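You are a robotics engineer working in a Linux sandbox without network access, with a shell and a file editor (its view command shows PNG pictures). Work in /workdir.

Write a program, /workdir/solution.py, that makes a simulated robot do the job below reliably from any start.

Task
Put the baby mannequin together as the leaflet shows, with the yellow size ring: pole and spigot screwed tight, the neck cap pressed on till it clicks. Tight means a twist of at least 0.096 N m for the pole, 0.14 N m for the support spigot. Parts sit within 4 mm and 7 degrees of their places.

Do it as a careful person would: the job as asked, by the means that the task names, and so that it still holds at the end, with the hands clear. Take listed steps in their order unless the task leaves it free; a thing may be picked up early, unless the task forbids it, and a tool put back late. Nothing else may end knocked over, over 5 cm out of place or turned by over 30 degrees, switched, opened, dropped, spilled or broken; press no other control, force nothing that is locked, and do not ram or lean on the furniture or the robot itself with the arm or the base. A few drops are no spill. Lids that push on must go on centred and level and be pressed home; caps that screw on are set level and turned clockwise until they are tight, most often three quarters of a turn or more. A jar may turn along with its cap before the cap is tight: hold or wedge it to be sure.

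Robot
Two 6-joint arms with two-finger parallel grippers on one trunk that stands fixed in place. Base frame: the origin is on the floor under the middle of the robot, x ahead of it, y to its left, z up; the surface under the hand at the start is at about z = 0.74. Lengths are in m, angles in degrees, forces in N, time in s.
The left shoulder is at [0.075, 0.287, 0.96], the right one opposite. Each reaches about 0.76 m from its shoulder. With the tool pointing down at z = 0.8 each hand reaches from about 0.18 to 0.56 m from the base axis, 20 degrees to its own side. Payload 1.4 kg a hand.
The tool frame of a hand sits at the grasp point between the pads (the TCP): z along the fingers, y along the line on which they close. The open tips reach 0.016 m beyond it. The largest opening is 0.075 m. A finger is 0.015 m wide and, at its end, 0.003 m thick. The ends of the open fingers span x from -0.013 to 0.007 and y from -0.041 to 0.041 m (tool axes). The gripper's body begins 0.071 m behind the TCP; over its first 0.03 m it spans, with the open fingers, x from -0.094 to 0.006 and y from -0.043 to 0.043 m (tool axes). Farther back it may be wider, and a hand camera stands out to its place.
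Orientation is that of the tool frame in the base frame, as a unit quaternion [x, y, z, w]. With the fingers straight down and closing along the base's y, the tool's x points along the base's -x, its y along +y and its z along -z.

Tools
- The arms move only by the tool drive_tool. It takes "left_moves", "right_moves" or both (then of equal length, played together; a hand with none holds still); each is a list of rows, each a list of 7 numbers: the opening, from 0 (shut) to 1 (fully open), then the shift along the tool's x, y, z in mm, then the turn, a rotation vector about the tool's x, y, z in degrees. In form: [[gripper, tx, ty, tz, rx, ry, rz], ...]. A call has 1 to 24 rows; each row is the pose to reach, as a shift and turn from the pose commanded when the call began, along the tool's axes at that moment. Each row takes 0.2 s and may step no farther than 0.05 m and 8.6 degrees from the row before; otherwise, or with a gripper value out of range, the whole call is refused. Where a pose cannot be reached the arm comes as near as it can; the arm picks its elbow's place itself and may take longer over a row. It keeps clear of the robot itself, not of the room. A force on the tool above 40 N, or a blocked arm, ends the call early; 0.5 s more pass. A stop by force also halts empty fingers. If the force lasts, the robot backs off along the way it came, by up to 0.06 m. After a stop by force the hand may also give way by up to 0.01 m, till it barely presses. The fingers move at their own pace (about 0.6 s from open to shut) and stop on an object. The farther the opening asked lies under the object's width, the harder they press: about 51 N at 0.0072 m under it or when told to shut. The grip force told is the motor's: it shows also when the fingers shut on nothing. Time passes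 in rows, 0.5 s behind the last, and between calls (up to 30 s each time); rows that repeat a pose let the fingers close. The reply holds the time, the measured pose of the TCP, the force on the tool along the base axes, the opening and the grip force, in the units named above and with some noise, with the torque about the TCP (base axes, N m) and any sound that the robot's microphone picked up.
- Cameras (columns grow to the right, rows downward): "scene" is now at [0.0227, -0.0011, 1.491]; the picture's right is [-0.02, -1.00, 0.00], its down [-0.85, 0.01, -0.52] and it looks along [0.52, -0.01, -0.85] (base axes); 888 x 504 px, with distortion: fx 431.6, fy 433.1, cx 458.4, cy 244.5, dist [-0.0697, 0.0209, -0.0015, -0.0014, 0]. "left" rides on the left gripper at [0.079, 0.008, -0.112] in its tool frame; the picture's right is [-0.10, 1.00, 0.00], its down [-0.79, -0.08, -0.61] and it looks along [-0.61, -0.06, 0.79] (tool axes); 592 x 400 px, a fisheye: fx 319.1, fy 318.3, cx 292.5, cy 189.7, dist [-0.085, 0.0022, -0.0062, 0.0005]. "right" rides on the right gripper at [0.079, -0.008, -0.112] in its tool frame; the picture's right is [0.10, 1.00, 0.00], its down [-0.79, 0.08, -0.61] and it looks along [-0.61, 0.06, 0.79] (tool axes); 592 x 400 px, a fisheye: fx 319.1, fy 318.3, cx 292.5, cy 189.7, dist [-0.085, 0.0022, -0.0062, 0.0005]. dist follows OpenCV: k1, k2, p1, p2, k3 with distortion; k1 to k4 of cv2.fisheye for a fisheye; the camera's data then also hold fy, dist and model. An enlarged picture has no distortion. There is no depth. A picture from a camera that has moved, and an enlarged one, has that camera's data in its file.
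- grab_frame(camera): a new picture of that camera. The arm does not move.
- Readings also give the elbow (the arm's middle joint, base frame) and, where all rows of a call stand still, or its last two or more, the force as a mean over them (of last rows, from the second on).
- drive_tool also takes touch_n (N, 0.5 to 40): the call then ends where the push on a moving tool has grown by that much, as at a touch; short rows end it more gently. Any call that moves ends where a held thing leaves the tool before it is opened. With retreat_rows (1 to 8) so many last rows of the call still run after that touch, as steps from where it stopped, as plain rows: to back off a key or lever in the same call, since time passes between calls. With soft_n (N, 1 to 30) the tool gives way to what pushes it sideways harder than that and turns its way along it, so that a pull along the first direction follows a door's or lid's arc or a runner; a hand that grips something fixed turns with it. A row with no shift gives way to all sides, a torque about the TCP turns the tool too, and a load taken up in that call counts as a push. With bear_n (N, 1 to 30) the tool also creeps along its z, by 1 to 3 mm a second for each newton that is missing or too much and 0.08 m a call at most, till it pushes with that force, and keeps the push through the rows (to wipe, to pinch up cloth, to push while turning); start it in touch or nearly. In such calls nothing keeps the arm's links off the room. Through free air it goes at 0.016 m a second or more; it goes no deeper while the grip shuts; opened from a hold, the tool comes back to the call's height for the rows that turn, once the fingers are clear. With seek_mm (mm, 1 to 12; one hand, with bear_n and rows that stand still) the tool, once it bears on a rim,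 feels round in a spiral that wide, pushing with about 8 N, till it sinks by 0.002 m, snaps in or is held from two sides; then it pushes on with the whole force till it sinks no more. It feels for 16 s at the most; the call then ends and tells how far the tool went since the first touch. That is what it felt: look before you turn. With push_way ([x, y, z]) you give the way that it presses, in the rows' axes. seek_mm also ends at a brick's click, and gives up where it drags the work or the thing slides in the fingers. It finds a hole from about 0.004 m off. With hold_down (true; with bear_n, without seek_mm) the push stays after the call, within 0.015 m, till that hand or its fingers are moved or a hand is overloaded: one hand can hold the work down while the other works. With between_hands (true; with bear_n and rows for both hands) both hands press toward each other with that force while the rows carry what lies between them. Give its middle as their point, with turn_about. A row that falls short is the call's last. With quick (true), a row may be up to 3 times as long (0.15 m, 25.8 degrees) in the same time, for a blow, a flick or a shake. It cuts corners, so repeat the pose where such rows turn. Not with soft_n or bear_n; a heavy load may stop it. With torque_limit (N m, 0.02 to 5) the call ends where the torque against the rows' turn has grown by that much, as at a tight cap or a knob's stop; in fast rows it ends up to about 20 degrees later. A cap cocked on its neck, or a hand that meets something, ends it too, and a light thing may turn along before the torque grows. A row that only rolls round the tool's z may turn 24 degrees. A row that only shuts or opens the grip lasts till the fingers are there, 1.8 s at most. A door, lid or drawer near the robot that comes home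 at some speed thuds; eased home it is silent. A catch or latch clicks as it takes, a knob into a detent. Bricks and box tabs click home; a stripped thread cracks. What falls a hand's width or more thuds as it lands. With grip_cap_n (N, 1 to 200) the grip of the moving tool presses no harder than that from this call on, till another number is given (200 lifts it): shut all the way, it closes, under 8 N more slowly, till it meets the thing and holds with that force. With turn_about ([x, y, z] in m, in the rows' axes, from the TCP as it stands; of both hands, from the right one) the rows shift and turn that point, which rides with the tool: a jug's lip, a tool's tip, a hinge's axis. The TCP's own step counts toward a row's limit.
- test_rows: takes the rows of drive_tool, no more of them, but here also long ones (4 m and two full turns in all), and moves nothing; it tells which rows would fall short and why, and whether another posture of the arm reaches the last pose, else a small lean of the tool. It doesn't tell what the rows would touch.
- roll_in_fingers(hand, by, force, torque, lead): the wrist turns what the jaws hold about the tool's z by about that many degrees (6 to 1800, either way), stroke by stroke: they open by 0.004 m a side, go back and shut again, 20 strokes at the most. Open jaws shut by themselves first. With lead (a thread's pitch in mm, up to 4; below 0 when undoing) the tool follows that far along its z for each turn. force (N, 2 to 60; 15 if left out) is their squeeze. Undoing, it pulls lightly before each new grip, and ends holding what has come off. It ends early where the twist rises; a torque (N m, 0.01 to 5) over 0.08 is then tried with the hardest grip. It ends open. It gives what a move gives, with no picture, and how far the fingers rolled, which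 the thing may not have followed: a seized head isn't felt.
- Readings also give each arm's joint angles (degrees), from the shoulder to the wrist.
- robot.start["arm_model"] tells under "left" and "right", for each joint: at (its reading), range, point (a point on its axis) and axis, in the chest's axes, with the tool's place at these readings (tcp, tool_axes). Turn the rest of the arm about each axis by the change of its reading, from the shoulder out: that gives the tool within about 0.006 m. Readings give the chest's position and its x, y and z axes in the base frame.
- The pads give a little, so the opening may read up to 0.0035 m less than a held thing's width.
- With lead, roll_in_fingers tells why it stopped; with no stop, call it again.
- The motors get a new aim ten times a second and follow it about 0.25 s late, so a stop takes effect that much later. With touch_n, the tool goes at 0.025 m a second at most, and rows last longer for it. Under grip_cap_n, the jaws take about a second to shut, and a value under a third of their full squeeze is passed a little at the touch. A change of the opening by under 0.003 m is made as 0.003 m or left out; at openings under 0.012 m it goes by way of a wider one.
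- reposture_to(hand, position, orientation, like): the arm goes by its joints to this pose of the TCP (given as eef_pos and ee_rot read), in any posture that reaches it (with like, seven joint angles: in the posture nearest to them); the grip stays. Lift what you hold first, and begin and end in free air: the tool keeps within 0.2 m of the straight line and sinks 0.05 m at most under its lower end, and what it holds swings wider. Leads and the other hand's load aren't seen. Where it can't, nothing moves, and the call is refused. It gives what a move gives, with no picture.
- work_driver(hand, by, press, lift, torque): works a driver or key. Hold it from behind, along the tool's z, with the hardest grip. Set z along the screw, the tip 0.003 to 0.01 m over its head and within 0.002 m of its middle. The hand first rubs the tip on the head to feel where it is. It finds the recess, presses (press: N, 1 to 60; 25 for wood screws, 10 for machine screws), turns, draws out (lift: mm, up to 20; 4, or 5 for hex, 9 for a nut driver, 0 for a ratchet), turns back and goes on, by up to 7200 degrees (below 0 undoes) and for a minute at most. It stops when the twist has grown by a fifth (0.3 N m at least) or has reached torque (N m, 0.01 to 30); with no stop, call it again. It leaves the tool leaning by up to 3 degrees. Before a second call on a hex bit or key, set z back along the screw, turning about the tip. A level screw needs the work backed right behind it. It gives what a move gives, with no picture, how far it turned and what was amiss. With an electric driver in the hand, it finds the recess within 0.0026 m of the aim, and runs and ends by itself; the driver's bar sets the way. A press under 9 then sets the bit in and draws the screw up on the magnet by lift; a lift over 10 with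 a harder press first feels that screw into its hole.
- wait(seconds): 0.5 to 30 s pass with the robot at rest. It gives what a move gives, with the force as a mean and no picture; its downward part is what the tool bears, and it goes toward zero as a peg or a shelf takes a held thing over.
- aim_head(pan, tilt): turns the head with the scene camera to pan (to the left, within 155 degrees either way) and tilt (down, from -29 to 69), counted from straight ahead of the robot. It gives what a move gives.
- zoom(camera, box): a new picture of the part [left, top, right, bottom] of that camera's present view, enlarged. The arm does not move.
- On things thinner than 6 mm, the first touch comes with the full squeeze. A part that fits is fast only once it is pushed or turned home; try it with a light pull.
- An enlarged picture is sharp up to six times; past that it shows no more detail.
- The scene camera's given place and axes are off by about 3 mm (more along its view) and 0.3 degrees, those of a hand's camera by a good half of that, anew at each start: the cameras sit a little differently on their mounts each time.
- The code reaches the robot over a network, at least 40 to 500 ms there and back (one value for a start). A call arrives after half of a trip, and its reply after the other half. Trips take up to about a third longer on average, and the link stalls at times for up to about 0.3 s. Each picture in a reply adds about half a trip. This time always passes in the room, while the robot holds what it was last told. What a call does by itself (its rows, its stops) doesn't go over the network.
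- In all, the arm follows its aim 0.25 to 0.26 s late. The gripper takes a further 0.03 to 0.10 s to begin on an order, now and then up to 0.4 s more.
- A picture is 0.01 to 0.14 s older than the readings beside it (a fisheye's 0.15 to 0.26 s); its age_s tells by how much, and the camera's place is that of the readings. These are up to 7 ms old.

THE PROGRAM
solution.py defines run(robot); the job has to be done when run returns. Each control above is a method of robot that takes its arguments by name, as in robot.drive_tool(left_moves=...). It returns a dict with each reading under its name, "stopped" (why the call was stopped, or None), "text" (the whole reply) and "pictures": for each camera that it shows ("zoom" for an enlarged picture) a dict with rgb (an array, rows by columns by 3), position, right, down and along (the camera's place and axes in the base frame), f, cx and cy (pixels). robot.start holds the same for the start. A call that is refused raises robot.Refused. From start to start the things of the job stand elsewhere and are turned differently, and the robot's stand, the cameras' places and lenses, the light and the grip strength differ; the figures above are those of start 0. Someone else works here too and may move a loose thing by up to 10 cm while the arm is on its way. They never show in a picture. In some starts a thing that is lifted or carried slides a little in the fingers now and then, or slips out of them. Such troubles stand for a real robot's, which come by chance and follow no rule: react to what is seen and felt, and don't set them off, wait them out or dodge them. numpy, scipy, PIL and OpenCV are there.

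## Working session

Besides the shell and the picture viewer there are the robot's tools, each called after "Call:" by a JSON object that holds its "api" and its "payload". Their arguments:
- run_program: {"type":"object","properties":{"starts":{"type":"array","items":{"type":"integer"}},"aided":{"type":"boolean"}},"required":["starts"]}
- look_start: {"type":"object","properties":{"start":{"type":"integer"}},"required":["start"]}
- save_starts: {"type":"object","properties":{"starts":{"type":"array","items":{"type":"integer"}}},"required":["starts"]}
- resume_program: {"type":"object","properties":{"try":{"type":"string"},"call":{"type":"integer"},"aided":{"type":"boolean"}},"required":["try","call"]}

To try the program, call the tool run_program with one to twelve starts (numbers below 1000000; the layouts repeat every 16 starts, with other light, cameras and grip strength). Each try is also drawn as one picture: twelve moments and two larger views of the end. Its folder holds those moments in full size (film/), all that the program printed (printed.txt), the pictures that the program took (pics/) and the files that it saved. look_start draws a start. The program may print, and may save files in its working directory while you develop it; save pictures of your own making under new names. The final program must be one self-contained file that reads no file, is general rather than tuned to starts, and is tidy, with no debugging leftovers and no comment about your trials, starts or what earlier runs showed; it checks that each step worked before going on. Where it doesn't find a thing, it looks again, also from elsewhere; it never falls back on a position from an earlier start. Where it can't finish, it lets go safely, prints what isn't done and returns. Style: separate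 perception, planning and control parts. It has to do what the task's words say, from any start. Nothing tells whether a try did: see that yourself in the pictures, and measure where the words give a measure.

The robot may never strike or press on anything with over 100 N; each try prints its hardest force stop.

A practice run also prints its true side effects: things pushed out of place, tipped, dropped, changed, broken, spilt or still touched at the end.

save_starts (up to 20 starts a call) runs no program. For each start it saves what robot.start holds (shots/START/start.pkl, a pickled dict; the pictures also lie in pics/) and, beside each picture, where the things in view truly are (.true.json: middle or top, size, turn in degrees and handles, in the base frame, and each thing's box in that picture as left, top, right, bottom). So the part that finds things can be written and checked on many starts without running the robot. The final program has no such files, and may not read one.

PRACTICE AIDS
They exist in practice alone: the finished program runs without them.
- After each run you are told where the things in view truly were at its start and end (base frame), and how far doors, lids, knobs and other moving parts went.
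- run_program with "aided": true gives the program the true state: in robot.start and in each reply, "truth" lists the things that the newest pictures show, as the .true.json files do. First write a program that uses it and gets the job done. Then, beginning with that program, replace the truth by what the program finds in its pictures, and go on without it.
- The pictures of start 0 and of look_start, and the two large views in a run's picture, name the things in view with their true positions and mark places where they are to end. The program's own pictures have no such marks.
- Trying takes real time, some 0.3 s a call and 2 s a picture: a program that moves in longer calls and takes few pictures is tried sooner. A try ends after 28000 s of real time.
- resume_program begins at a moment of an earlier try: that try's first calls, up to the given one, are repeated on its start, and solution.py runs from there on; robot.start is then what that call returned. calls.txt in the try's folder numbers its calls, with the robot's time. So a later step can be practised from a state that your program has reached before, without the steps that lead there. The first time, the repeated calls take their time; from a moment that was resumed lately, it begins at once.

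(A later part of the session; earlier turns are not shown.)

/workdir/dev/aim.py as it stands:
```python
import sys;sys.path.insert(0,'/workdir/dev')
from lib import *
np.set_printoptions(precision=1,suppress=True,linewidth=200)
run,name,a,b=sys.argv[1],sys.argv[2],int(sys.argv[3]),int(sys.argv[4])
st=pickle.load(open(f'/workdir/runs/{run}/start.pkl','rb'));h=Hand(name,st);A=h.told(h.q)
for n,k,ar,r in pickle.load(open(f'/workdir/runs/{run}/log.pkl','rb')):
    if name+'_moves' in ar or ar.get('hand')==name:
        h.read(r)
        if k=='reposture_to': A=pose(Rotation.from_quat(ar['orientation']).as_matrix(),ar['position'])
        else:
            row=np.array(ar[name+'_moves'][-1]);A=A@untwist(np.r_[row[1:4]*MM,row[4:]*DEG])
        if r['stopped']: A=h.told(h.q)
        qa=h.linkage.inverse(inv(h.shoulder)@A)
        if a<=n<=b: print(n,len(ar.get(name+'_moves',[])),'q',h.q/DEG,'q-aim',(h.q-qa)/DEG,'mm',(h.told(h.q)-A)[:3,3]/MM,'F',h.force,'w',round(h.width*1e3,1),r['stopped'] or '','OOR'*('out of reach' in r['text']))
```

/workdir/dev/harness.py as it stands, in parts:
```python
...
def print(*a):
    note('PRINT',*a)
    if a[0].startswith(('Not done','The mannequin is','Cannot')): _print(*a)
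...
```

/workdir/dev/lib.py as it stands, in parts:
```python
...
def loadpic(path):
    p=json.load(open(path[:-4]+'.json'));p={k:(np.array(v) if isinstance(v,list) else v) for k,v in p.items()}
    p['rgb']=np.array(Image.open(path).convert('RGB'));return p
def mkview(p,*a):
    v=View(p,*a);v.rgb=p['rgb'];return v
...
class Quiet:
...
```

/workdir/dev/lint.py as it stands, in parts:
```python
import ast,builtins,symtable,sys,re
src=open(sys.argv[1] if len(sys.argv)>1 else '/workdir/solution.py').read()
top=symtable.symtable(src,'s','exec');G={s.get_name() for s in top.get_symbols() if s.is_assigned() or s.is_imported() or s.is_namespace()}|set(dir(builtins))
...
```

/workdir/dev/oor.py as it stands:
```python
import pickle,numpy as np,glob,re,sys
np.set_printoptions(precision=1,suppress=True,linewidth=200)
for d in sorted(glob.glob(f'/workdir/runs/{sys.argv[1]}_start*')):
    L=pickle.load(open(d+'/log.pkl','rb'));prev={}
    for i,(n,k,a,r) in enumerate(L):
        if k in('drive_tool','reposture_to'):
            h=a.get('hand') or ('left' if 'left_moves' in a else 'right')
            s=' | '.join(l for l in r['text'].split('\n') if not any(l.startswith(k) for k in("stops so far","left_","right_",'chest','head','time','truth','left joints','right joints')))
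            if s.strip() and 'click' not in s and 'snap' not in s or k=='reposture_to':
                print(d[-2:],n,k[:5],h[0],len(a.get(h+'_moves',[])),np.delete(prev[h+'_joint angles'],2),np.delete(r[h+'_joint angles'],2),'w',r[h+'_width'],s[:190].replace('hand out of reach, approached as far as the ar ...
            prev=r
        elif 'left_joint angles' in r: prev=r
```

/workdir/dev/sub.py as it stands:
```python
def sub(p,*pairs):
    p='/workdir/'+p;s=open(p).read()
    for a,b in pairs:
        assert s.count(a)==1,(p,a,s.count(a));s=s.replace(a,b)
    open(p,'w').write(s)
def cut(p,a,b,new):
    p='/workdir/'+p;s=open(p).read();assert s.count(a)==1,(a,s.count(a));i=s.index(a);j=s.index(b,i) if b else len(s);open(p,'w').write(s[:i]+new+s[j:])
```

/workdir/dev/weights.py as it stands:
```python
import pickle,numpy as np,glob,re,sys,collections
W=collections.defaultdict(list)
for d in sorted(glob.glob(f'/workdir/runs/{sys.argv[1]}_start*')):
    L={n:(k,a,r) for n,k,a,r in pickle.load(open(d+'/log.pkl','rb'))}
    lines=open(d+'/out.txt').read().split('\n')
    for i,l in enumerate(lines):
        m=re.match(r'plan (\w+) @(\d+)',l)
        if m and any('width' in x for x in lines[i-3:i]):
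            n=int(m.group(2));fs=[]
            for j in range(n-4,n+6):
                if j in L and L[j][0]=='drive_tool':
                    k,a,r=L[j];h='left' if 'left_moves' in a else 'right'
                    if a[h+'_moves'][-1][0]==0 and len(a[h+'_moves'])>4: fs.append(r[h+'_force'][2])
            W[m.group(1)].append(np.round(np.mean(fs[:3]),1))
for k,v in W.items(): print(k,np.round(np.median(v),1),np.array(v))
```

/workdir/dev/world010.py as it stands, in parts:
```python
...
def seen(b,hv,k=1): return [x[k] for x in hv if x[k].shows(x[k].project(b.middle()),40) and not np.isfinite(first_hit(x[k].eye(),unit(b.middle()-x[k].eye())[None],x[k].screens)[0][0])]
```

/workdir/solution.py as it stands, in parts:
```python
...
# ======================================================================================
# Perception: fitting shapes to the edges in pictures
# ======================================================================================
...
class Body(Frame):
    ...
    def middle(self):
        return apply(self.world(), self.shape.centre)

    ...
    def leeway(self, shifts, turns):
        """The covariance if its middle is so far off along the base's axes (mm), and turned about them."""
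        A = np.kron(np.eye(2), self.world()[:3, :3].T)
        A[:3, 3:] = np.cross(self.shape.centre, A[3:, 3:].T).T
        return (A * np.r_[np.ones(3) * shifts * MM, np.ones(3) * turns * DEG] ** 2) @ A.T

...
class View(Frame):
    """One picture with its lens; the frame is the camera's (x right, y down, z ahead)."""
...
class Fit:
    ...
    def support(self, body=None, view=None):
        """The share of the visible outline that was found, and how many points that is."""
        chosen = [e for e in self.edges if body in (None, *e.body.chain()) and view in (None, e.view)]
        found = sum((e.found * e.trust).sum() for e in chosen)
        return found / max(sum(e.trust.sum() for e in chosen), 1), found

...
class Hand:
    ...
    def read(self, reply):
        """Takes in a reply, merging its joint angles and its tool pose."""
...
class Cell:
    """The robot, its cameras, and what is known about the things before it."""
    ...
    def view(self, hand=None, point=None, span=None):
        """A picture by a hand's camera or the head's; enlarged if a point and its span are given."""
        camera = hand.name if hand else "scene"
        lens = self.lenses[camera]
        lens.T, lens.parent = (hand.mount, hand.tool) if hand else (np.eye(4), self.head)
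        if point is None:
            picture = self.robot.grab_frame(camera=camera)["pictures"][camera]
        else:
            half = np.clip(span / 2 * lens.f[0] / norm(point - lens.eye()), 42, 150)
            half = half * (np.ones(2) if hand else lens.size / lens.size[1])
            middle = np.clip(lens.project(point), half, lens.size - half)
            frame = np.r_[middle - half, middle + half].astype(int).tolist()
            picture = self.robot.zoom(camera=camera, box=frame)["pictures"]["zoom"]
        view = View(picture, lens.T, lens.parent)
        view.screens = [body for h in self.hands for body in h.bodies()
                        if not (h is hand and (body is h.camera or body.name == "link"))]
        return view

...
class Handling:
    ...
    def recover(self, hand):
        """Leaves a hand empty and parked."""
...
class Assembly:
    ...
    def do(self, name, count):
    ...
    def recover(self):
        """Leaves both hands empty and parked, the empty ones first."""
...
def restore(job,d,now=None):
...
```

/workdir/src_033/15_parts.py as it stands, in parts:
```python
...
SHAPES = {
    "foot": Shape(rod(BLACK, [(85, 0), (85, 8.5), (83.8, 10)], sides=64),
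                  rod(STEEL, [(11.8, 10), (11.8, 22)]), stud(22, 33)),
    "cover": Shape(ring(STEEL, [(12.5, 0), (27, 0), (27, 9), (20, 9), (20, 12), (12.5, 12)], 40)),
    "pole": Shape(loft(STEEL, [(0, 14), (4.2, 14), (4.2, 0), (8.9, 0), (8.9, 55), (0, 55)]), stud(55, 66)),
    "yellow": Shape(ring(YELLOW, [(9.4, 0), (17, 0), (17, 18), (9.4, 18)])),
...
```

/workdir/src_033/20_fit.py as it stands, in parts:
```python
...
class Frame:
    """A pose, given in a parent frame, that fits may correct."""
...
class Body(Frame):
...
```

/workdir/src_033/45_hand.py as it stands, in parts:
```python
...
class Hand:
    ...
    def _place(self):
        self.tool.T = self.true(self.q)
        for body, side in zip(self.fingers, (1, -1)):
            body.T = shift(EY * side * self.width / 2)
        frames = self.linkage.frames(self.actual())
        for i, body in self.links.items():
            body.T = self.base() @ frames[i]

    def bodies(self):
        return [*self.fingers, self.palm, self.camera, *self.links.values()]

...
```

```bash
cd /workdir && cat > dev/relerr.py <<'E'
import re,glob,sys,numpy as np,collections
S=collections.defaultdict(list)
for f in sorted(glob.glob(f'/workdir/runs/{sys.argv[1]}_start*/out.txt')):
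    for l in open(f):
        if ' look' in l and 'DENIED' not in l:
            m=re.findall(r'(\w+) \[([\d., ]+)\] n(\d+) d([\d.]+)/([\d.]+) <\w+ \[[^\]]*\] y\S+ t(\d+) err \[([^\]]*)\] t(\d+)>',l)
            if len(m)==2 and m[1][0]=='foot':
                e=[np.array(x[6].split(),float) for x in m];r=e[0]-e[1];S[m[0][0]].append(np.hypot(*r[:2]))
                if np.hypot(*r[:2])>float(sys.argv[2]): print(f[-10:-8],l.split()[0],l.split()[1],m[0][0],m[0][1],'d',m[0][3],m[0][4],'rel',r.round(1),'tilt',m[0][5],m[0][7],'| foot',m[1][1])
for k,v in S.items(): print(k,len(v),np.percentile(v,[50,90,100]).round(1))
E
python dev/relerr.py 033 2.5
```

```text
64 @217 look pole 0.66, 0.34 d 0.6 0.5 rel [-2.  -2.6  5.4] tilt 3 1 | foot 0.79, 0.66
64 @220 look pole 0.68, 0.29 d 0.4 0.4 rel [-2.  -2.   6.2] tilt 3 1 | foot 0.78, 0.77
64 @227 look pole 0.66, 0.29 d 0.1 0.2 rel [-1.5 -2.4  5.7] tilt 3 0 | foot 0.78, 0.77
64 @483 look yellow 0.53, 0.3, 0.0 d 10.7 6.4 rel [ 0.4 -8.3  5.9] tilt 0 6 | foot 0.78, 0.7, 0.81
64 @483 look* yellow 0.53, 0.34, 0.0 d 13.1 11.1 rel [  0.  -10.1   7.7] tilt 0 6 | foot 0.78, 0.67, 0.82
64 @512 look yellow 0.49, 0.26, 0.0 d 9.9 6.3 rel [ 0.4 -7.4  5.4] tilt 0 6 | foot 0.77, 0.72, 0.82
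64 @512 look* yellow 0.52, 0.27, 0.0 d 6.9 7.6 rel [ 0.3 -6.1  4.2] tilt 0 6 | foot 0.77, 0.69, 0.82
68 @399 look yellow 0.48, 0.4, 0.58 d 2.8 6.6 rel [-2.4 -1.2 -1. ] tilt 0 7 | foot 0.79, 0.74, 0.79
68 @403 look yellow 0.54, 0.57 d 2.0 4.0 rel [-2.5 -1.  -0.4] tilt 0 6 | foot 0.71, 0.68
68 @403 look yellow 0.57, 0.55 d 0.6 1.6 rel [-2.3 -1.1 -0.3] tilt 0 5 | foot 0.71, 0.67
69 @342 look yellow 0.52, 0.38, 0.0 d 9.9 1.9 rel [-9.1 -2.8  2.2] tilt 0 2 | foot 0.79, 0.73, 0.85
69 @342 look* yellow 0.62, 0.66, 0.0 d 5.1 0.5 rel [ 4.5  0.7 -0.8] tilt 0 1 | foot 0.73, 0.64, 0.85
74 @104 look* cover 0.51, 0.25 d 4.5 6.0 rel [ 4.7 -2.8 -8.2] tilt 19 10 | foot 0.81, 0.63
74 @108 look cover 0.5, 0.18 d 0.1 0.6 rel [ 3.2 -0.3 -6.5] tilt 18 4 | foot 0.8, 0.74
74 @108 look* cover 0.54, 0.23 d 4.7 6.5 rel [ 5.4 -2.7 -8.7] tilt 18 10 | foot 0.79, 0.62
74 @112 look cover 0.44, 0.25, 0.15 d 4.1 2.3 rel [  7.2  -4.3 -11.5] tilt 14 10 | foot 0.8, 0.69, 0.85
74 @112 look* cover 0.42, 0.27, 0.26 d 6.6 6.0 rel [  8.3  -5.5 -12.8] tilt 14 13 | foot 0.79, 0.65, 0.85
74 @117 look cover 0.44, 0.28 d 0.2 0.9 rel [  7.7  -2.5 -11.2] tilt 13 4 | foot 0.79, 0.74
74 @117 look* cover 0.47, 0.23 d 0.9 2.1 rel [  7.4  -3.  -12. ] tilt 13 2 | foot 0.79, 0.64
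74 @121 look cover 0.46, 0.27 d 0.1 0.2 rel [  7.5  -3.1 -11.8] tilt 14 4 | foot 0.8, 0.74
74 @121 look* cover 0.47, 0.24 d 0.7 2.9 rel [  7.4  -3.3 -12.1] tilt 14 3 | foot 0.81, 0.71
74 @125 look cover 0.47, 0.27 d 0.1 0.3 rel [  7.7  -2.6 -11. ] tilt 14 4 | foot 0.81, 0.77
74 @125 look* cover 0.5, 0.25 d 1.9 1.3 rel [ 6.3 -2.3 -9.6] tilt 14 3 | foot 0.82, 0.63
74 @129 look cover 0.51, 0.21, 0.29 d 0.5 1.7 rel [  7.1  -2.3 -12.7] tilt 9 1 | foot 0.82, 0.67, 0.86
74 @129 look* cover 0.53, 0.19, 0.3 d 4.2 4.2 rel [ 4.2 -1.5 -9.2] tilt 9 3 | foot 0.82, 0.7, 0.85
74 @135 look cover 0.43, 0.26 d 0.5 0.8 rel [  7.1  -2.5 -11.6] tilt 13 4 | foot 0.79, 0.74
74 @135 look* cover 0.44, 0.26 d 0.9 1.8 rel [  6.6  -2.4 -11.1] tilt 13 4 | foot 0.8, 0.63
74 @139 look cover 0.47, 0.26 d 0.3 0.3 rel [  7.3  -3.2 -10.8] tilt 14 4 | foot 0.81, 0.76
74 @139 look* cover 0.48, 0.25 d 1.8 4.1 rel [  5.9  -3.4 -10. ] tilt 14 4 | foot 0.8, 0.54
74 @143 look cover 0.48, 0.25 d 0.3 0.4 rel [  7.2  -3.1 -11.5] tilt 14 4 | foot 0.81, 0.72
74 @143 look* cover 0.5, 0.24 d 1.0 1.8 rel [  6.5  -3.  -10.9] tilt 14 4 | foot 0.82, 0.64
74 @147 look cover 0.48, 0.23, 0.3 d 1.2 1.7 rel [  6.7  -3.2 -12.6] tilt 9 3 | foot 0.81, 0.7, 0.86
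74 @153 look cover 0.48, 0.21 d 0.3 0.3 rel [  6.8  -2.9 -12.5] tilt 12 4 | foot 0.79, 0.45
74 @153 look* cover 0.46, 0.2 d 2.2 4.0 rel [  8.1  -3.6 -14.4] tilt 12 5 | foot 0.81, 0.07
74 @157 look cover 0.46, 0.2 d 0.5 0.5 rel [  7.7  -2.8 -11.5] tilt 12 4 | foot 0.8, 0.6
74 @157 look* cover 0.49, 0.21 d 2.1 4.4 rel [  8.5  -3.6 -13.5] tilt 12 4 | foot 0.81, 0.22
74 @161 look cover 0.45, 0.25 d 0.1 0.8 rel [  8.   -2.6 -12.2] tilt 12 3 | foot 0.8, 0.77
74 @161 look* cover 0.45, 0.21 d 1.4 3.1 rel [  6.7  -2.2 -11.5] tilt 12 1 | foot 0.81, 0.62
74 @455 look yellow 0.64, 0.33, 0.0 d 10.1 3.7 rel [-3.4 -7.5  3.9] tilt 1 5 | foot 0.77, 0.67, 0.86
74 @489 look yellow 0.61, 0.0 d 3.7 3.1 rel [-2.5 -2.7  1.9] tilt 0 4 | foot 0.74, 0.81
74 @996 look neck 0.57, 0.35, 0.0 d 4.8 1.6 rel [-2.1 -2.8 -2. ] tilt 2 2 | foot 0.64, 0.39, 0.71
74 @1000 look neck 0.54, 0.41 d 0.7 1.7 rel [-2.1 -2.5 -2.5] tilt 4 1 | foot 0.61, 0.38
74 @1005 look neck 0.52, 0.42 d 0.7 0.6 rel [-1.5 -2.3 -1.7] tilt 3 1 | foot 0.62, 0.42
74 @1014 look* neck 0.56, 0.34, 0.0 d 3.0 5.8 rel [-2.5 -1.7 -1.8] tilt 2 3 | foot 0.64, 0.51, 0.66
74 @1086 look* cap 0.62, 0.49 d 1.7 5.2 rel [-1.7 -2.   4.1] tilt 2 1 | foot 0.74, 0.55
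75 @110 look pole 0.78, 0.52, 0.0 d 5.8 3.2 rel [-2.2  1.4  3.9] tilt 1 3 | foot 0.7, 0.63, 0.82
75 @114 look pole 0.64, 0.39 d 0.6 0.4 rel [-2.4  1.1  5.2] tilt 2 1 | foot 0.7, 0.73
75 @134 look pole 0.65, 0.4 d 0.6 0.6 rel [-2.   1.6  5.5] tilt 3 1 | foot 0.7, 0.78
75 @295 look* pole 0.73, 0.66 d 9.6 4.9 rel [ 2.5  5.  -1.1] tilt 3 5 | foot 0.7, 0.67
75 @309 look pole 0.77, 0.63 d 0.1 0.5 rel [ 1.8  4.8 -1.2] tilt 7 1 | foot 0.71, 0.7
75 @315 look pole 0.7, 0.67 d 0.1 0.9 rel [ 2.3  5.1 -1.3] tilt 7 0 | foot 0.71, 0.67
75 @323 look pole 0.75, 0.63, 0.71 d 0.4 2.2 rel [ 1.5  3.9 -0.9] tilt 9 2 | foot 0.73, 0.69, 0.78
75 @323 look pole 0.76, 0.55, 0.72 d 0.7 0.5 rel [ 1.8  4.6 -1.2] tilt 9 0 | foot 0.72, 0.67, 0.78
75 @915 look arm 0.61, 0.66, 0.15 d 1.7 2.6 rel [ 0.   4.  -0.1] tilt 2 3 | foot 0.54, 0.63, 0.72
75 @920 look arm 0.61, 0.74, 0.17 d 0.1 0.3 rel [-1.7  3.4 -0.3] tilt 7 7 | foot 0.54, 0.59, 0.7
75 @927 look arm 0.56, 0.65, 0.15 d 0.2 0.3 rel [-2.1  4.1 -0.5] tilt 7 8 | foot 0.6, 0.62, 0.7
75 @942 look arm 0.6, 0.72, 0.66 d 0.7 0.7 rel [ 0.   5.8 -0.3] tilt 2 1 | foot 0.55, 0.56, 0.83
75 @942 look arm 0.64, 0.76, 0.51 d 2.3 2.3 rel [ 0.4  5.6 -0.3] tilt 2 2 | foot 0.59, 0.67, 0.79
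75 @949 look arm 0.63, 0.73, 0.49 d 0.3 0.5 rel [ 0.2  8.9 -0.4] tilt 2 1 | foot 0.38, 0.51, 0.51
75 @949 look arm 0.56, 0.68, 0.42 d 3.0 2.8 rel [ 0.7  8.8 -0.4] tilt 2 2 | foot 0.45, 0.57, 0.37
76 @338 look yellow 0.63, 0.34, 0.21 d 10.1 3.8 rel [-2.4  8.9  3.6] tilt 1 4 | foot 0.78, 0.51, 0.79
77 @665 look chest 0.55, 0.43 d 1.1 2.5 rel [ 6.9  2.  -3. ] tilt 0 2 | foot 0.55, 0.38
77 @665 look chest 0.53, 0.4 d 0.5 1.4 rel [ 7.2  2.2 -2.9] tilt 0 2 | foot 0.53, 0.37
77 @813 look arm 0.77, 0.82, 0.58 d 0.9 0.8 rel [ 3.1  0.4 -0.7] tilt 2 1 | foot 0.47, 0.74, 0.73
77 @813 look arm 0.75, 0.72, 0.65 d 3.2 2.8 rel [ 3.1  0.5 -0.5] tilt 2 1 | foot 0.52, 0.74, 0.71
77 @820 look arm 0.77, 0.59, 0.69 d 1.1 2.6 rel [ 3.   1.  -0.5] tilt 2 2 | foot 0.45, 0.0, 0.76
77 @820 look arm 0.77, 0.21, 0.68 d 0.8 2.9 rel [ 3.1  1.  -0.5] tilt 2 1 | foot 0.51, 0.33, 0.74
77 @824 look* arm 0.79, 0.75 d 3.9 6.4 rel [ 6.5  2.2 -1.6] tilt 3 6 | foot 0.54, 0.67
77 @853 look arm 0.75, 0.52, 0.57 d 0.9 1.2 rel [ 3.2  0.5 -1.7] tilt 1 1 | foot 0.7, 0.87, 0.64
77 @859 look arm 0.71, 0.48, 0.61 d 0.7 1.2 rel [ 3.2  0.  -1.2] tilt 6 7 | foot 0.45, 0.85, 0.65
77 @869 look arm 0.75, 0.47, 0.62 d 0.1 0.2 rel [ 2.7  0.8 -1.5] tilt 5 7 | foot 0.54, 0.87, 0.64
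77 @875 look arm 0.73, 0.47, 0.64 d 0.1 0.1 rel [ 3.4  0.9 -1.7] tilt 5 7 | foot 0.51, 0.88, 0.65
79 @313 look yellow 0.42, 0.35, 0.52 d 4.2 11.3 rel [-2.2 -1.3 -2.1] tilt 1 12 | foot 0.77, 0.65, 0.79
79 @313 look* yellow 0.48, 0.35, 0.17 d 11.2 6.1 rel [-8.2 -5.1  7.3] tilt 1 6 | foot 0.8, 0.66, 0.8
79 @346 look yellow 0.49, 0.34, 0.17 d 8.3 5.5 rel [-6.8 -3.3  4.4] tilt 0 6 | foot 0.79, 0.69, 0.8
79 @346 look* yellow 0.52, 0.32, 0.18 d 9.3 5.9 rel [-7.3 -3.8  5.3] tilt 0 5 | foot 0.8, 0.66, 0.8
79 @376 look yellow 0.52, 0.38, 0.2 d 6.3 3.6 rel [-4.6 -2.5  3.7] tilt 0 4 | foot 0.79, 0.67, 0.79
79 @376 look* yellow 0.58, 0.38, 0.21 d 6.7 3.6 rel [-4.8 -2.8  4.1] tilt 0 3 | foot 0.79, 0.63, 0.8
79 @1136 look cap 0.55, 0.27, 0.0 d 9.5 6.7 rel [-2.8 -5.8 -2.6] tilt 1 6 | foot 0.55, 0.52, 0.69
79 @1136 look* cap 0.55, 0.24, 0.0 d 12.8 8.1 rel [-5.9 -8.  -2.3] tilt 1 7 | foot 0.55, 0.53, 0.69
79 @1141 look cap 0.57, 0.3 d 0.3 2.3 rel [-3.9 -4.9 -3.8] tilt 7 0 | foot 0.52, 0.46
79 @1154 look cap 0.53, 0.32 d 0.2 0.5 rel [-3.  -5.1 -3.8] tilt 7 0 | foot 0.53, 0.54
79 @1159 look cap 0.52, 0.27 d 0.3 1.1 rel [-3.2 -5.2 -3.3] tilt 6 1 | foot 0.53, 0.52
cover 95 [ 0.9  8.1 10. ]
pole 110 [0.9 2.5 5.6]
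yellow 85 [ 1.2  6.9 10.1]
spigot 76 [0.7 1.2 1.6]
hip 61 [0.5 0.9 1.4]
waist 53 [0.6 1.1 1.6]
chest 70 [0.7 1.7 7.5]
arm 136 [1.3 3.1 8.9]
neck 61 [1.1 2.1 3.5]
cap 48 [1.1 3.6 9.9]
```

```bash
cd /workdir
cat > dev/harvest.py <<'E'
# replays a run offline with its own code and saves a snapshot before each Cell.sight / align call
import sys,os,pickle,json,glob,re,numpy as np
from PIL import Image
run=sys.argv[1];D=f'/workdir/runs/{run}';os.makedirs(f'/tmp/h/{run}',exist_ok=True);os.chdir(f'/tmp/h/{run}')
G={};exec(compile(open(D+'/solution.py').read(),'sol','exec'),G);globals().update({k:v for k,v in G.items() if not k.startswith('__') and k not in('run','print')})
LOG={n:(k,a,r) for n,k,a,r in pickle.load(open(D+'/log.pkl','rb'))}
LOOK={}
for l in open(D+'/out.txt'):
    m=re.match(r'\s+@(\d+) look',l)
    if m: LOOK.setdefault(int(m.group(1)),[]).append(l)
class Diverged(Exception): pass
def pic(n):
    f=glob.glob(f'{D}/pics/{n:03d}_*.png')[0];p={k:(np.array(v) if isinstance(v,list) else v) for k,v in json.load(open(f[:-4]+'.json')).items()}
    p['rgb']=np.array(Image.open(f).convert('RGB'));p['file']=f;return f.split('_')[-1][:-4],p
class Rep:
    Refused=KeyError;truth=None;time=0;t0=0;troubles=-99
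    def __init__(s,n): s.n=n;s.start=pickle.load(open(D+'/start.pkl','rb'))
    def __getattr__(s,k):
        def f(**a):
            s.n+=1
            if s.n not in LOG or LOG[s.n][0]!=k: raise Diverged(s.n)
            r=dict(LOG[s.n][2])
            if k in('zoom','grab_frame'): r['pictures']=dict([pic(s.n)])
            return r
        return f
vi=View.__init__
def init(self,p,*a): vi(self,p,*a);self.file=p.get('file')
View.__init__=init
G['sheet']=lambda *a:None;G['draw']=lambda *a:None;SNAP=[];seen={}
def snapshot(c,views,sought,hands,reach):
    fr={id(h.tool):h.name for h in c.hands};fr.update({id(b):i for i,b in enumerate(c.things)});fr[id(c.head)]='head'
    return dict(run=run,n=c.robot.n,head=c.head.T.copy(),things=[(b.name,b.T.copy(),b.spread.copy(),fr.get(id(b.parent))) for b in c.things],
      hands=[({k:np.copy(getattr(h,k)) for k in('errors','covariance','lash','mount','q','width')},fr.get(id(h.load))) for h in c.hands],
      views=[(v.file,v.T.copy(),fr.get(id(v.parent))) for v in views],sought=[fr[id(b)] for b in sought],with_hands=[h.name for h in hands],reach=reach,caller=[sys._getframe(k).f_code.co_name for k in(2,3,4,5)])
def report(cell,views,sought,hands,sg,scale):
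    if hands or sg.denied or scale:
        k=seen[cell.robot.n]=seen.get(cell.robot.n,-1)+1;ls=LOOK.get(cell.robot.n,[])
        if k<len(ls) and SNAP and SNAP[-1]['n']==cell.robot.n and 'truth' not in SNAP[-1]:
            m=re.findall(r'<(\w+) \[[^\]]*\] y(\S+) t(\d+) err \[([^\]]*)\]',ls[k])
            same=f'all {sg.fit.support()[0]:.2f}' in ls[k]
            if len(m)==len(sought) and same: SNAP[-1]['truth']=[(b.middle()-np.array(x[3].split(),float)*1e-3,float(x[1]),float(x[2])) for b,x in zip(sought,m)]
G['report']=report
s0=Cell.sight
def sight(c,views,sought,hands,reach):
    if hands: SNAP.append(snapshot(c,views,sought,hands,reach))
    return s0(c,views,sought,hands,reach)
Cell.sight=sight
for f in sorted(glob.glob(D+'/state_*.pkl')):
    if 'trouble' in f: continue
    d=pickle.load(open(f,'rb'));r=Rep(d['n']);job=Assembly(r);restore(job,d);name=f.split('_')[-1][:-4];seen[r.n]=99
    for h in job.cell.hands: h.squeeze=0
    try: job.do(name[:-1],int(name[-1]))
    except Trouble:
        try: job.recover()
        except Diverged as e: print(run,name,'diverged in recover',e)
    except Diverged as e: print(run,name,'diverged',d['n'],e)
print(run,len(SNAP),sum('truth' in s for s in SNAP))
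pickle.dump([s for s in SNAP if 'truth' in s],open(f'/workdir/dev/corpus/{run}.pkl','wb'))
E
mkdir -p dev/corpus; export OMP_NUM_THREADS=1 OPENBLAS_NUM_THREADS=1; (time python dev/harvest.py 033_start79) 2>&1 | tail -20 & (time python dev/harvest.py 033_start64) 2>&1 | tail -20; wait
```

```text
Traceback (most recent call last):
  File "/workdir/dev/harvest.py", line 52, in <module>
    try: job.do(name[:-1],int(name[-1]))
         ~~~~~~^^^^^^^^^^^^^^^^^^^^^^^^^
  File "sol", line 2952, in do
  File "sol", line 2877, in review
  File "sol", line 1310, in overview
  File "sol", line 1293, in view
  File "/workdir/dev/harvest.py", line 23, in f
    if k in('zoom','grab_frame'): r['pictures']=dict([pic(s.n)])
                                                      ~~~^^^^^
  File "/workdir/dev/harvest.py", line 13, in pic
    f=glob.glob(f'{D}/pics/{n:03d}_*.png')[0];p={k:(np.array(v) if isinstance(v,list) else v) for k,v in json.load(open(f[:-4]+'.json')).items()}
      ~~~~~~~~~~~~~~~~~~~~~~~~~~~~~~~~~~~~^^^
IndexError: list index out of range

real	0m2.569s
user	0m2.070s
sys	0m0.115s
Traceback (most recent call last):
  File "/workdir/dev/harvest.py", line 52, in <module>
    try: job.do(name[:-1],int(name[-1]))
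         ~~~~~~^^^^^^^^^^^^^^^^^^^^^^^^^
  File "sol", line 2952, in do
  File "sol", line 2877, in review
  File "sol", line 1310, in overview
  File "sol", line 1293, in view
  File "/workdir/dev/harvest.py", line 23, in f
    if k in('zoom','grab_frame'): r['pictures']=dict([pic(s.n)])
                                                      ~~~^^^^^
  File "/workdir/dev/harvest.py", line 13, in pic
    f=glob.glob(f'{D}/pics/{n:03d}_*.png')[0];p={k:(np.array(v) if isinstance(v,list) else v) for k,v in json.load(open(f[:-4]+'.json')).items()}
      ~~~~~~~~~~~~~~~~~~~~~~~~~~~~~~~~~~~~^^^
IndexError: list index out of range

real	0m2.580s
user	0m2.058s
sys	0m0.140s
```

```bash
cd /workdir && ls runs/033_start79/pics | wc -l; ls runs/033_start79/pics | grep png | sort -n | tr '\n' ' ' | head -c 1500; echo; grep -c "zoom\|grab" runs/033_start79/calls.txt; sed -n 1,50p runs/033_start79/calls.txt | tr '\n' ';'; du -sh runs/033_start79; df -h /workdir | tail -1
```

```text
914
000_left.png 000_right.png 000_scene.png 005_scene.png 006_scene.png 007_scene.png 008_zoom.png 009_zoom.png 010_zoom.png 011_zoom.png 012_zoom.png 013_zoom.png 014_zoom.png 016_zoom.png 017_zoom.png 018_zoom.png 019_zoom.png 020_zoom.png 024_left.png 025_left.png 028_left.png 030_left.png 033_left.png 039_right.png 040_right.png 043_right.png 044_right.png 047_right.png 049_right.png 052_scene.png 053_zoom.png 054_zoom.png 055_zoom.png 056_zoom.png 060_left.png 061_zoom.png 063_left.png 064_zoom.png 070_left.png 071_zoom.png 073_left.png 074_zoom.png 083_left.png 084_zoom.png 091_right.png 092_zoom.png 094_right.png 095_zoom.png 100_right.png 101_zoom.png 105_right.png 106_zoom.png 107_zoom.png 110_right.png 111_zoom.png 116_right.png 117_zoom.png 120_right.png 121_zoom.png 131_right.png 132_zoom.png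 133_zoom.png 136_right.png 137_zoom.png 141_scene.png 142_zoom.png 143_zoom.png 144_zoom.png 145_zoom.png 147_right.png 148_zoom.png 149_zoom.png 152_right.png 153_zoom.png 159_right.png 160_zoom.png 164_right.png 165_zoom.png 166_zoom.png 169_right.png 170_zoom.png 177_right.png 178_zoom.png 183_right.png 184_zoom.png 190_right.png 191_zoom.png 192_zoom.png 195_right.png 196_zoom.png 201_left.png 202_zoom.png 203_left.png 218_left.png 233_left.png 246_left.png 259_left.png 273_left.png 287_left.png 299_scene.png 300_zoom.png 301_zoom.png 302_zoom.png 303_zoom.png 305_right.png 306_zoom.png 308_right.png 309_zoom.png 314_right.png 315_zoom.png 319_right.png 320_zoom.png 321_zoom
454
1 3.3 s drive_tool;2 7.3 s drive_tool;3 9.0 s aim_head;4 9.5 s grab_frame;5 10.3 s grab_frame;6 11.1 s grab_frame;7 11.9 s zoom;8 12.7 s zoom;9 13.4 s zoom;10 14.2 s zoom;11 14.9 s zoom;12 15.8 s zoom;13 16.6 s zoom;14 17.3 s zoom;15 18.0 s zoom;16 18.8 s zoom;17 19.6 s zoom;18 20.5 s zoom;19 42.5 s drive_tool;20 45.0 s drive_tool;21 45.6 s grab_frame;22 46.4 s grab_frame;23 50.1 s drive_tool;24 50.7 s grab_frame;25 54.6 s drive_tool;26 55.2 s grab_frame;27 58.5 s drive_tool;28 59.0 s grab_frame;29 64.4 s drive_tool;30 70.3 s drive_tool;31 72.9 s drive_tool;32 73.4 s grab_frame;33 74.2 s grab_frame;34 77.7 s drive_tool;35 78.3 s grab_frame;36 79.1 s grab_frame;37 82.9 s drive_tool;38 83.4 s grab_frame;39 86.8 s drive_tool;40 87.3 s grab_frame;41 92.7 s drive_tool;42 115.4 s grab_frame;43 116.2 s zoom;44 117.0 s zoom;45 117.8 s zoom;46 118.6 s zoom;47 125.9 s drive_tool;48 127.4 s drive_tool;49 127.9 s grab_frame;50 128.7 s zoom;230M	runs/033_start79
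/dev/vda        252G  7.9G   74G  10% /
```

```bash
cd /workdir && python - <<'E'
import sys;sys.path.insert(0,'dev')
from sub import sub
sub('dev/harvest.py',("    f=glob.glob(f'{D}/pics/{n:03d}_*.png')[0];","    f=FILES[n];"),
("def pic(n):","FILES=dict(zip([n for n in LOG if LOG[n][0] in('zoom','grab_frame')],sorted(glob.glob(D+'/pics/*.png'),key=lambda f:int(os.path.basename(f).split('_')[0]))[3:]))\ndef pic(n):"))
E
export OMP_NUM_THREADS=1 OPENBLAS_NUM_THREADS=1; (time timeout 560 python dev/harvest.py 033_start79) 2>&1 | tail -20 & (time timeout 560 python dev/harvest.py 033_start64) 2>&1 | tail -20; wait
```

```text
033_start64 156 156

real	3m13.347s
user	2m54.828s
sys	0m2.546s
033_start79 cap1 diverged in recover 1185
033_start79 151 151

real	5m12.292s
user	4m48.463s
sys	0m2.390s
```

```bash
cd /workdir && export OMP_NUM_THREADS=1 OPENBLAS_NUM_THREADS=1
(for s in 68 69 71 73; do python dev/harvest.py 033_start$s; done > /tmp/hv1.txt 2>&1 &) ; (for s in 74 75 76 77; do python dev/harvest.py 033_start$s; done > /tmp/hv2.txt 2>&1 &)
cat >> dev/lib.py <<'E'
def corpus(pat='*'):
    return [s for f in sorted(glob.glob(f'/workdir/dev/corpus/{pat}.pkl')) for s in pickle.load(open(f,'rb'))]
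_starts={}
def snap_cell(s):
    if s['run'] not in _starts: _starts[s['run']]=pickle.load(open(f"/workdir/runs/{s['run']}/start.pkl",'rb'))
    c=Cell(Quiet(_starts[s['run']]));c.head=Frame(s['head']);c.things=[Body(n,SHAPES[n],T) for n,T,*_ in s['things']]
    fr={h.name:h.tool for h in c.hands};fr.update(dict(enumerate(c.things)));fr['head']=c.head
    for b,(_,_,sp,par) in zip(c.things,s['things']): b.spread=sp.copy();b.parent=fr.get(par)
    for h,(v,load) in zip(c.hands,s['hands']):
        vars(h).update({k:(float(x) if k=='width' else x.copy()) for k,x in v.items()});h.load=fr.get(load);h._place()
    views=[]
    for f,T,par in s['views']:
        v=mkview(loadpic(f),T,fr[par]);hand=next((h for h in c.hands if h.name==par),None)
        v.screens=[b for h in c.hands for b in h.bodies() if not(h is hand and (b is h.camera or b.name=='link'))];views.append(v)
    return c,views,[c.things[i] for i in s['sought']],[h for h in c.hands if h.name in s['with_hands']]
E
cat src/00_head.py | sed -n 1,110p; cat src/10_shapes.py
```

```text
"""Puts the baby mannequin together as its leaflet shows."""
import contextlib
import copy
import functools
import itertools
from collections import Counter

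import cv2
import numpy as np
from scipy.ndimage import minimum_filter1d
from scipy.sparse.csgraph import dijkstra
from scipy.spatial import cKDTree
from scipy.spatial.distance import cdist
from scipy.spatial.transform import Rotation

TABLE_Z = 0.74
MM = 0.001
DEG = np.pi / 180
EX, EY, UP = np.eye(3)
HANDS = ("left", "right")


class Trouble(Exception):
    """A step did not work out."""


class Stopped(Trouble):
    """The robot ended a move early."""


# ======================================================================================
# Geometry
# ======================================================================================

def norm(v):
    v = np.asarray(v)
    return np.sqrt(np.einsum("...i,...i", v, v))


def unit(v):
    v = np.asarray(v, float)
    return v / np.maximum(norm(v), 1e-12)[..., None]


def rot(vector):
    return cv2.Rodrigues(np.asarray(vector, float))[0]


def rotvec(R):
    return Rotation.from_matrix(R).as_rotvec()


def pose(R=None, p=(0, 0, 0)):
    T = np.eye(4)
    if R is not None:
        T[:3, :3] = R
    T[:3, 3] = p
    return T


def shift(v):
    return pose(None, v)


def turn(vector, about=(0, 0, 0)):
    R = rot(vector)
    return pose(R, about - R @ about)


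def inv(T):
    return pose(T[:3, :3].T, -T[:3, :3].T @ T[:3, 3])


def apply(T, points):
    return np.asarray(points) @ T[:3, :3].T + T[:3, 3]


def twist(T):
    return np.r_[T[:3, 3], rotvec(T[:3, :3])]


def untwist(v):
    return pose(rot(v[3:]), v[:3])


def angle(a, b):
    return np.arctan2(norm(np.cross(a, b)), np.dot(a, b))


def swing(a, b):
    """The rotation vector of the shortest turn from direction a to direction b."""
    return unit(np.cross(a, b)) * angle(a, b)


def blend(A, B, t):
    R = A[:3, :3] @ rot(t * rotvec(A[:3, :3].T @ B[:3, :3]))
    return pose(R, (1 - t) * A[:3, 3] + t * B[:3, 3])


def heading(azimuth):
    return np.array([np.cos(azimuth), np.sin(azimuth), 0.0])


def wrap(a, period=2 * np.pi):
    return (a + period / 2) % period - period / 2


def yaw_of(T):
    return np.arctan2(T[1, 0], T[0, 0])


# ======================================================================================
# Shapes of the things (all measures in mm)
# ======================================================================================

TABLE, CREAM, WOOD, YELLOW, BLUE, BOARD, BLACK, STEEL, PAPER, OTHER = range(10)


def loft(material, sections, sides=32, power=2.0, at=np.eye(4)):
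    """A solid through sections (radius, z) or (half length, half width, z), from below."""
    t = np.arange(sides) * 2 * np.pi / sides
    x, y = (np.sign(c) * np.abs(c) ** (2 / power) for c in (np.cos(t), np.sin(t)))
    rings = [np.c_[s[0] * x, s[-2] * y, np.full(sides, s[-1])] for s in sections]
    return material, apply(at, np.array(rings) * MM)


def rod(material, sections, **more):
    """A loft that is closed at both ends."""
    return loft(material, [(0, sections[0][-1]), *sections, (0, sections[-1][-1])], **more)


def block(material, sections, x=0.0, y=0.0, at=np.eye(4)):
    """A solid through rectangular sections (half length, half width, z) round (x, y)."""
    sections = [(0, 0, sections[0][2]), *sections, (0, 0, sections[-1][2])]
    corners = ((1, 1), (-1, 1), (-1, -1), (1, -1))
    rings = [[(x + i * a, y + j * b, z) for i, j in corners] for a, b, z in sections]
    return material, apply(at, np.array(rings) * MM)


def box(material, xs, ys, zs, at=np.eye(4)):
    a, b = (xs[1] - xs[0]) / 2, (ys[1] - ys[0]) / 2
    return block(material, [(a, b, z) for z in zs], np.mean(xs), np.mean(ys), at)


class Shape:
    """A mesh of four-sided faces that knows its outline from any viewpoint."""

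    def __init__(self, *solids):
        quads, materials, owners, edges, pairs = [], [], [], [], []
        for number, (material, rings) in enumerate(solids):
            low, high = rings[:-1], rings[1:]
            faces = np.stack([low, np.roll(low, -1, 1), np.roll(high, -1, 1), high], 2)
            faces = faces.reshape(-1, 4, 3)
            sides = {}
            for i, face in enumerate(np.round(faces * 1e6).astype(int).tolist(), len(owners)):
                for k in range(4):
                    a, b = tuple(face[k - 1]), tuple(face[k])
                    if a != b:
                        sides.setdefault((min(a, b), max(a, b)), []).append(i)
            edges += [ends for ends, both in sides.items() if len(both) == 2]
            pairs += [both for both in sides.values() if len(both) == 2]
            quads.append(faces)
            materials += [material] * len(faces)
            owners += [number] * len(faces)
        self.solids = [rings.reshape(-1, 3) for _, rings in solids]
        self.quads = q = np.concatenate(quads)
        self.material, self.owner = np.array(materials), np.array(owners)
        self.edges, self.pairs = np.array(edges) * 1e-6, np.array(pairs)
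        areas = np.cross(q[:, 2] - q[:, 0], q[:, 3] - q[:, 1]) / 2
        self.normals, self.areas, self.middles = unit(areas), norm(areas), q.mean(1)
        bend = (self.normals[self.pairs[:, 0]] * self.normals[self.pairs[:, 1]]).sum(1)
        self.sharp = bend < np.where(self.material[self.pairs[:, 0]] == CREAM, 0.45, 0.65)
        self.corners = np.unique(q.reshape(-1, 3).round(6), axis=0)
        self.centre = (self.corners.min(0) + self.corners.max(0)) / 2
        self.radius = norm(self.corners - self.centre).max()

    def cast(self, eye, rays):
        """Distance along each unit ray to the first face, and that face (-1: none)."""
        depth, face = np.full(len(rays), np.inf), np.full(len(rays), -1)
        along = rays @ (self.centre - eye)
        near = np.flatnonzero(norm(self.centre - eye) ** 2 - np.maximum(along, 0) ** 2
                              < self.radius ** 2)
        if len(near):
            height = ((self.middles - eye) * self.normals).sum(1)
            front = np.flatnonzero(height < 0)
            q = self.quads[front] - eye
            walls = np.cross(q, np.roll(q, -1, 1)).astype(np.float32)
            parts = np.array_split(rays[near].astype(np.float32), len(near) // 1500 + 1)
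            i, j = np.nonzero(np.concatenate([functools.reduce(np.maximum, (part @ walls[:, k].T for k in range(4)))
                                              <= 1e-10 for part in parts]))
            i, j = near[i], front[j]
            t = height[j] / np.minimum((rays[i] * self.normals[j]).sum(1), -1e-9)
            order = np.argsort(-t)
            depth[i[order]], face[i[order]] = t[order], j[order]
        return depth, face

    def outline(self, eye, step):
        """Points on the silhouette and the creases, their directions, and which are creases."""
        front = ((eye - self.middles) * self.normals).sum(1) > 0
        a, b = front[self.pairs].T
        chosen = np.flatnonzero((a != b) | (self.sharp & a))
        start, run = self.edges[chosen, 0], np.diff(self.edges[chosen], axis=1)[:, 0]
        lengths = norm(np.cross(run, unit(start - eye)))
        ends = np.cumsum(lengths)
        marks = np.arange(step / 2, ends[-1], step) if len(ends) else np.zeros(0)
        i = np.searchsorted(ends, marks)
        points = start[i] + run[i] * (1 - (ends[i] - marks) / lengths[i])[:, None]
        return points, unit(run[i]), (a & b)[chosen[i]]

    def surface(self, count):
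        """Points spread over the faces, and the face of each."""
        ends = np.cumsum(self.areas)
        faces = np.searchsorted(ends, (np.arange(count) + 0.5) * ends[-1] / count)
        s, t = ((np.arange(count)[:, None] * [0.7549, 0.5698]) % 1).T[:, :, None]
        q = self.quads[faces]
        t = np.where(norm(q[:, 0] - q[:, 1])[:, None] < 1e-9, np.sqrt(t), t)
        t = np.where(norm(q[:, 2] - q[:, 3])[:, None] < 1e-9, 1 - np.sqrt(t), t)
        low, high = q[:, 0] + s * (q[:, 1] - q[:, 0]), q[:, 3] + s * (q[:, 2] - q[:, 3])
        return low + t * (high - low), faces



@functools.cache
def cloud(shape, spacing=2.5 * MM):
    return shape.surface(min(int(shape.areas.sum() / spacing ** 2), 20000))[0]
```

```bash
cd /workdir/runs && python - <<'E'
from PIL import Image
fs=['033_start64/0483_yellow_foot.jpg','033_start64/0217_pole_foot.jpg','033_start74/0104_cover_foot_wide.jpg']
ims=[Image.open(f) for f in fs]
W=max(i.width for i in ims);H=sum(i.height for i in ims)
im=Image.new('RGB',(W,H));y=0
for i in ims: im.paste(i,(0,y));y+=i.height
im.save('/tmp/a.png');print(im.size)
E
```

```text
(2072, 1776)
```

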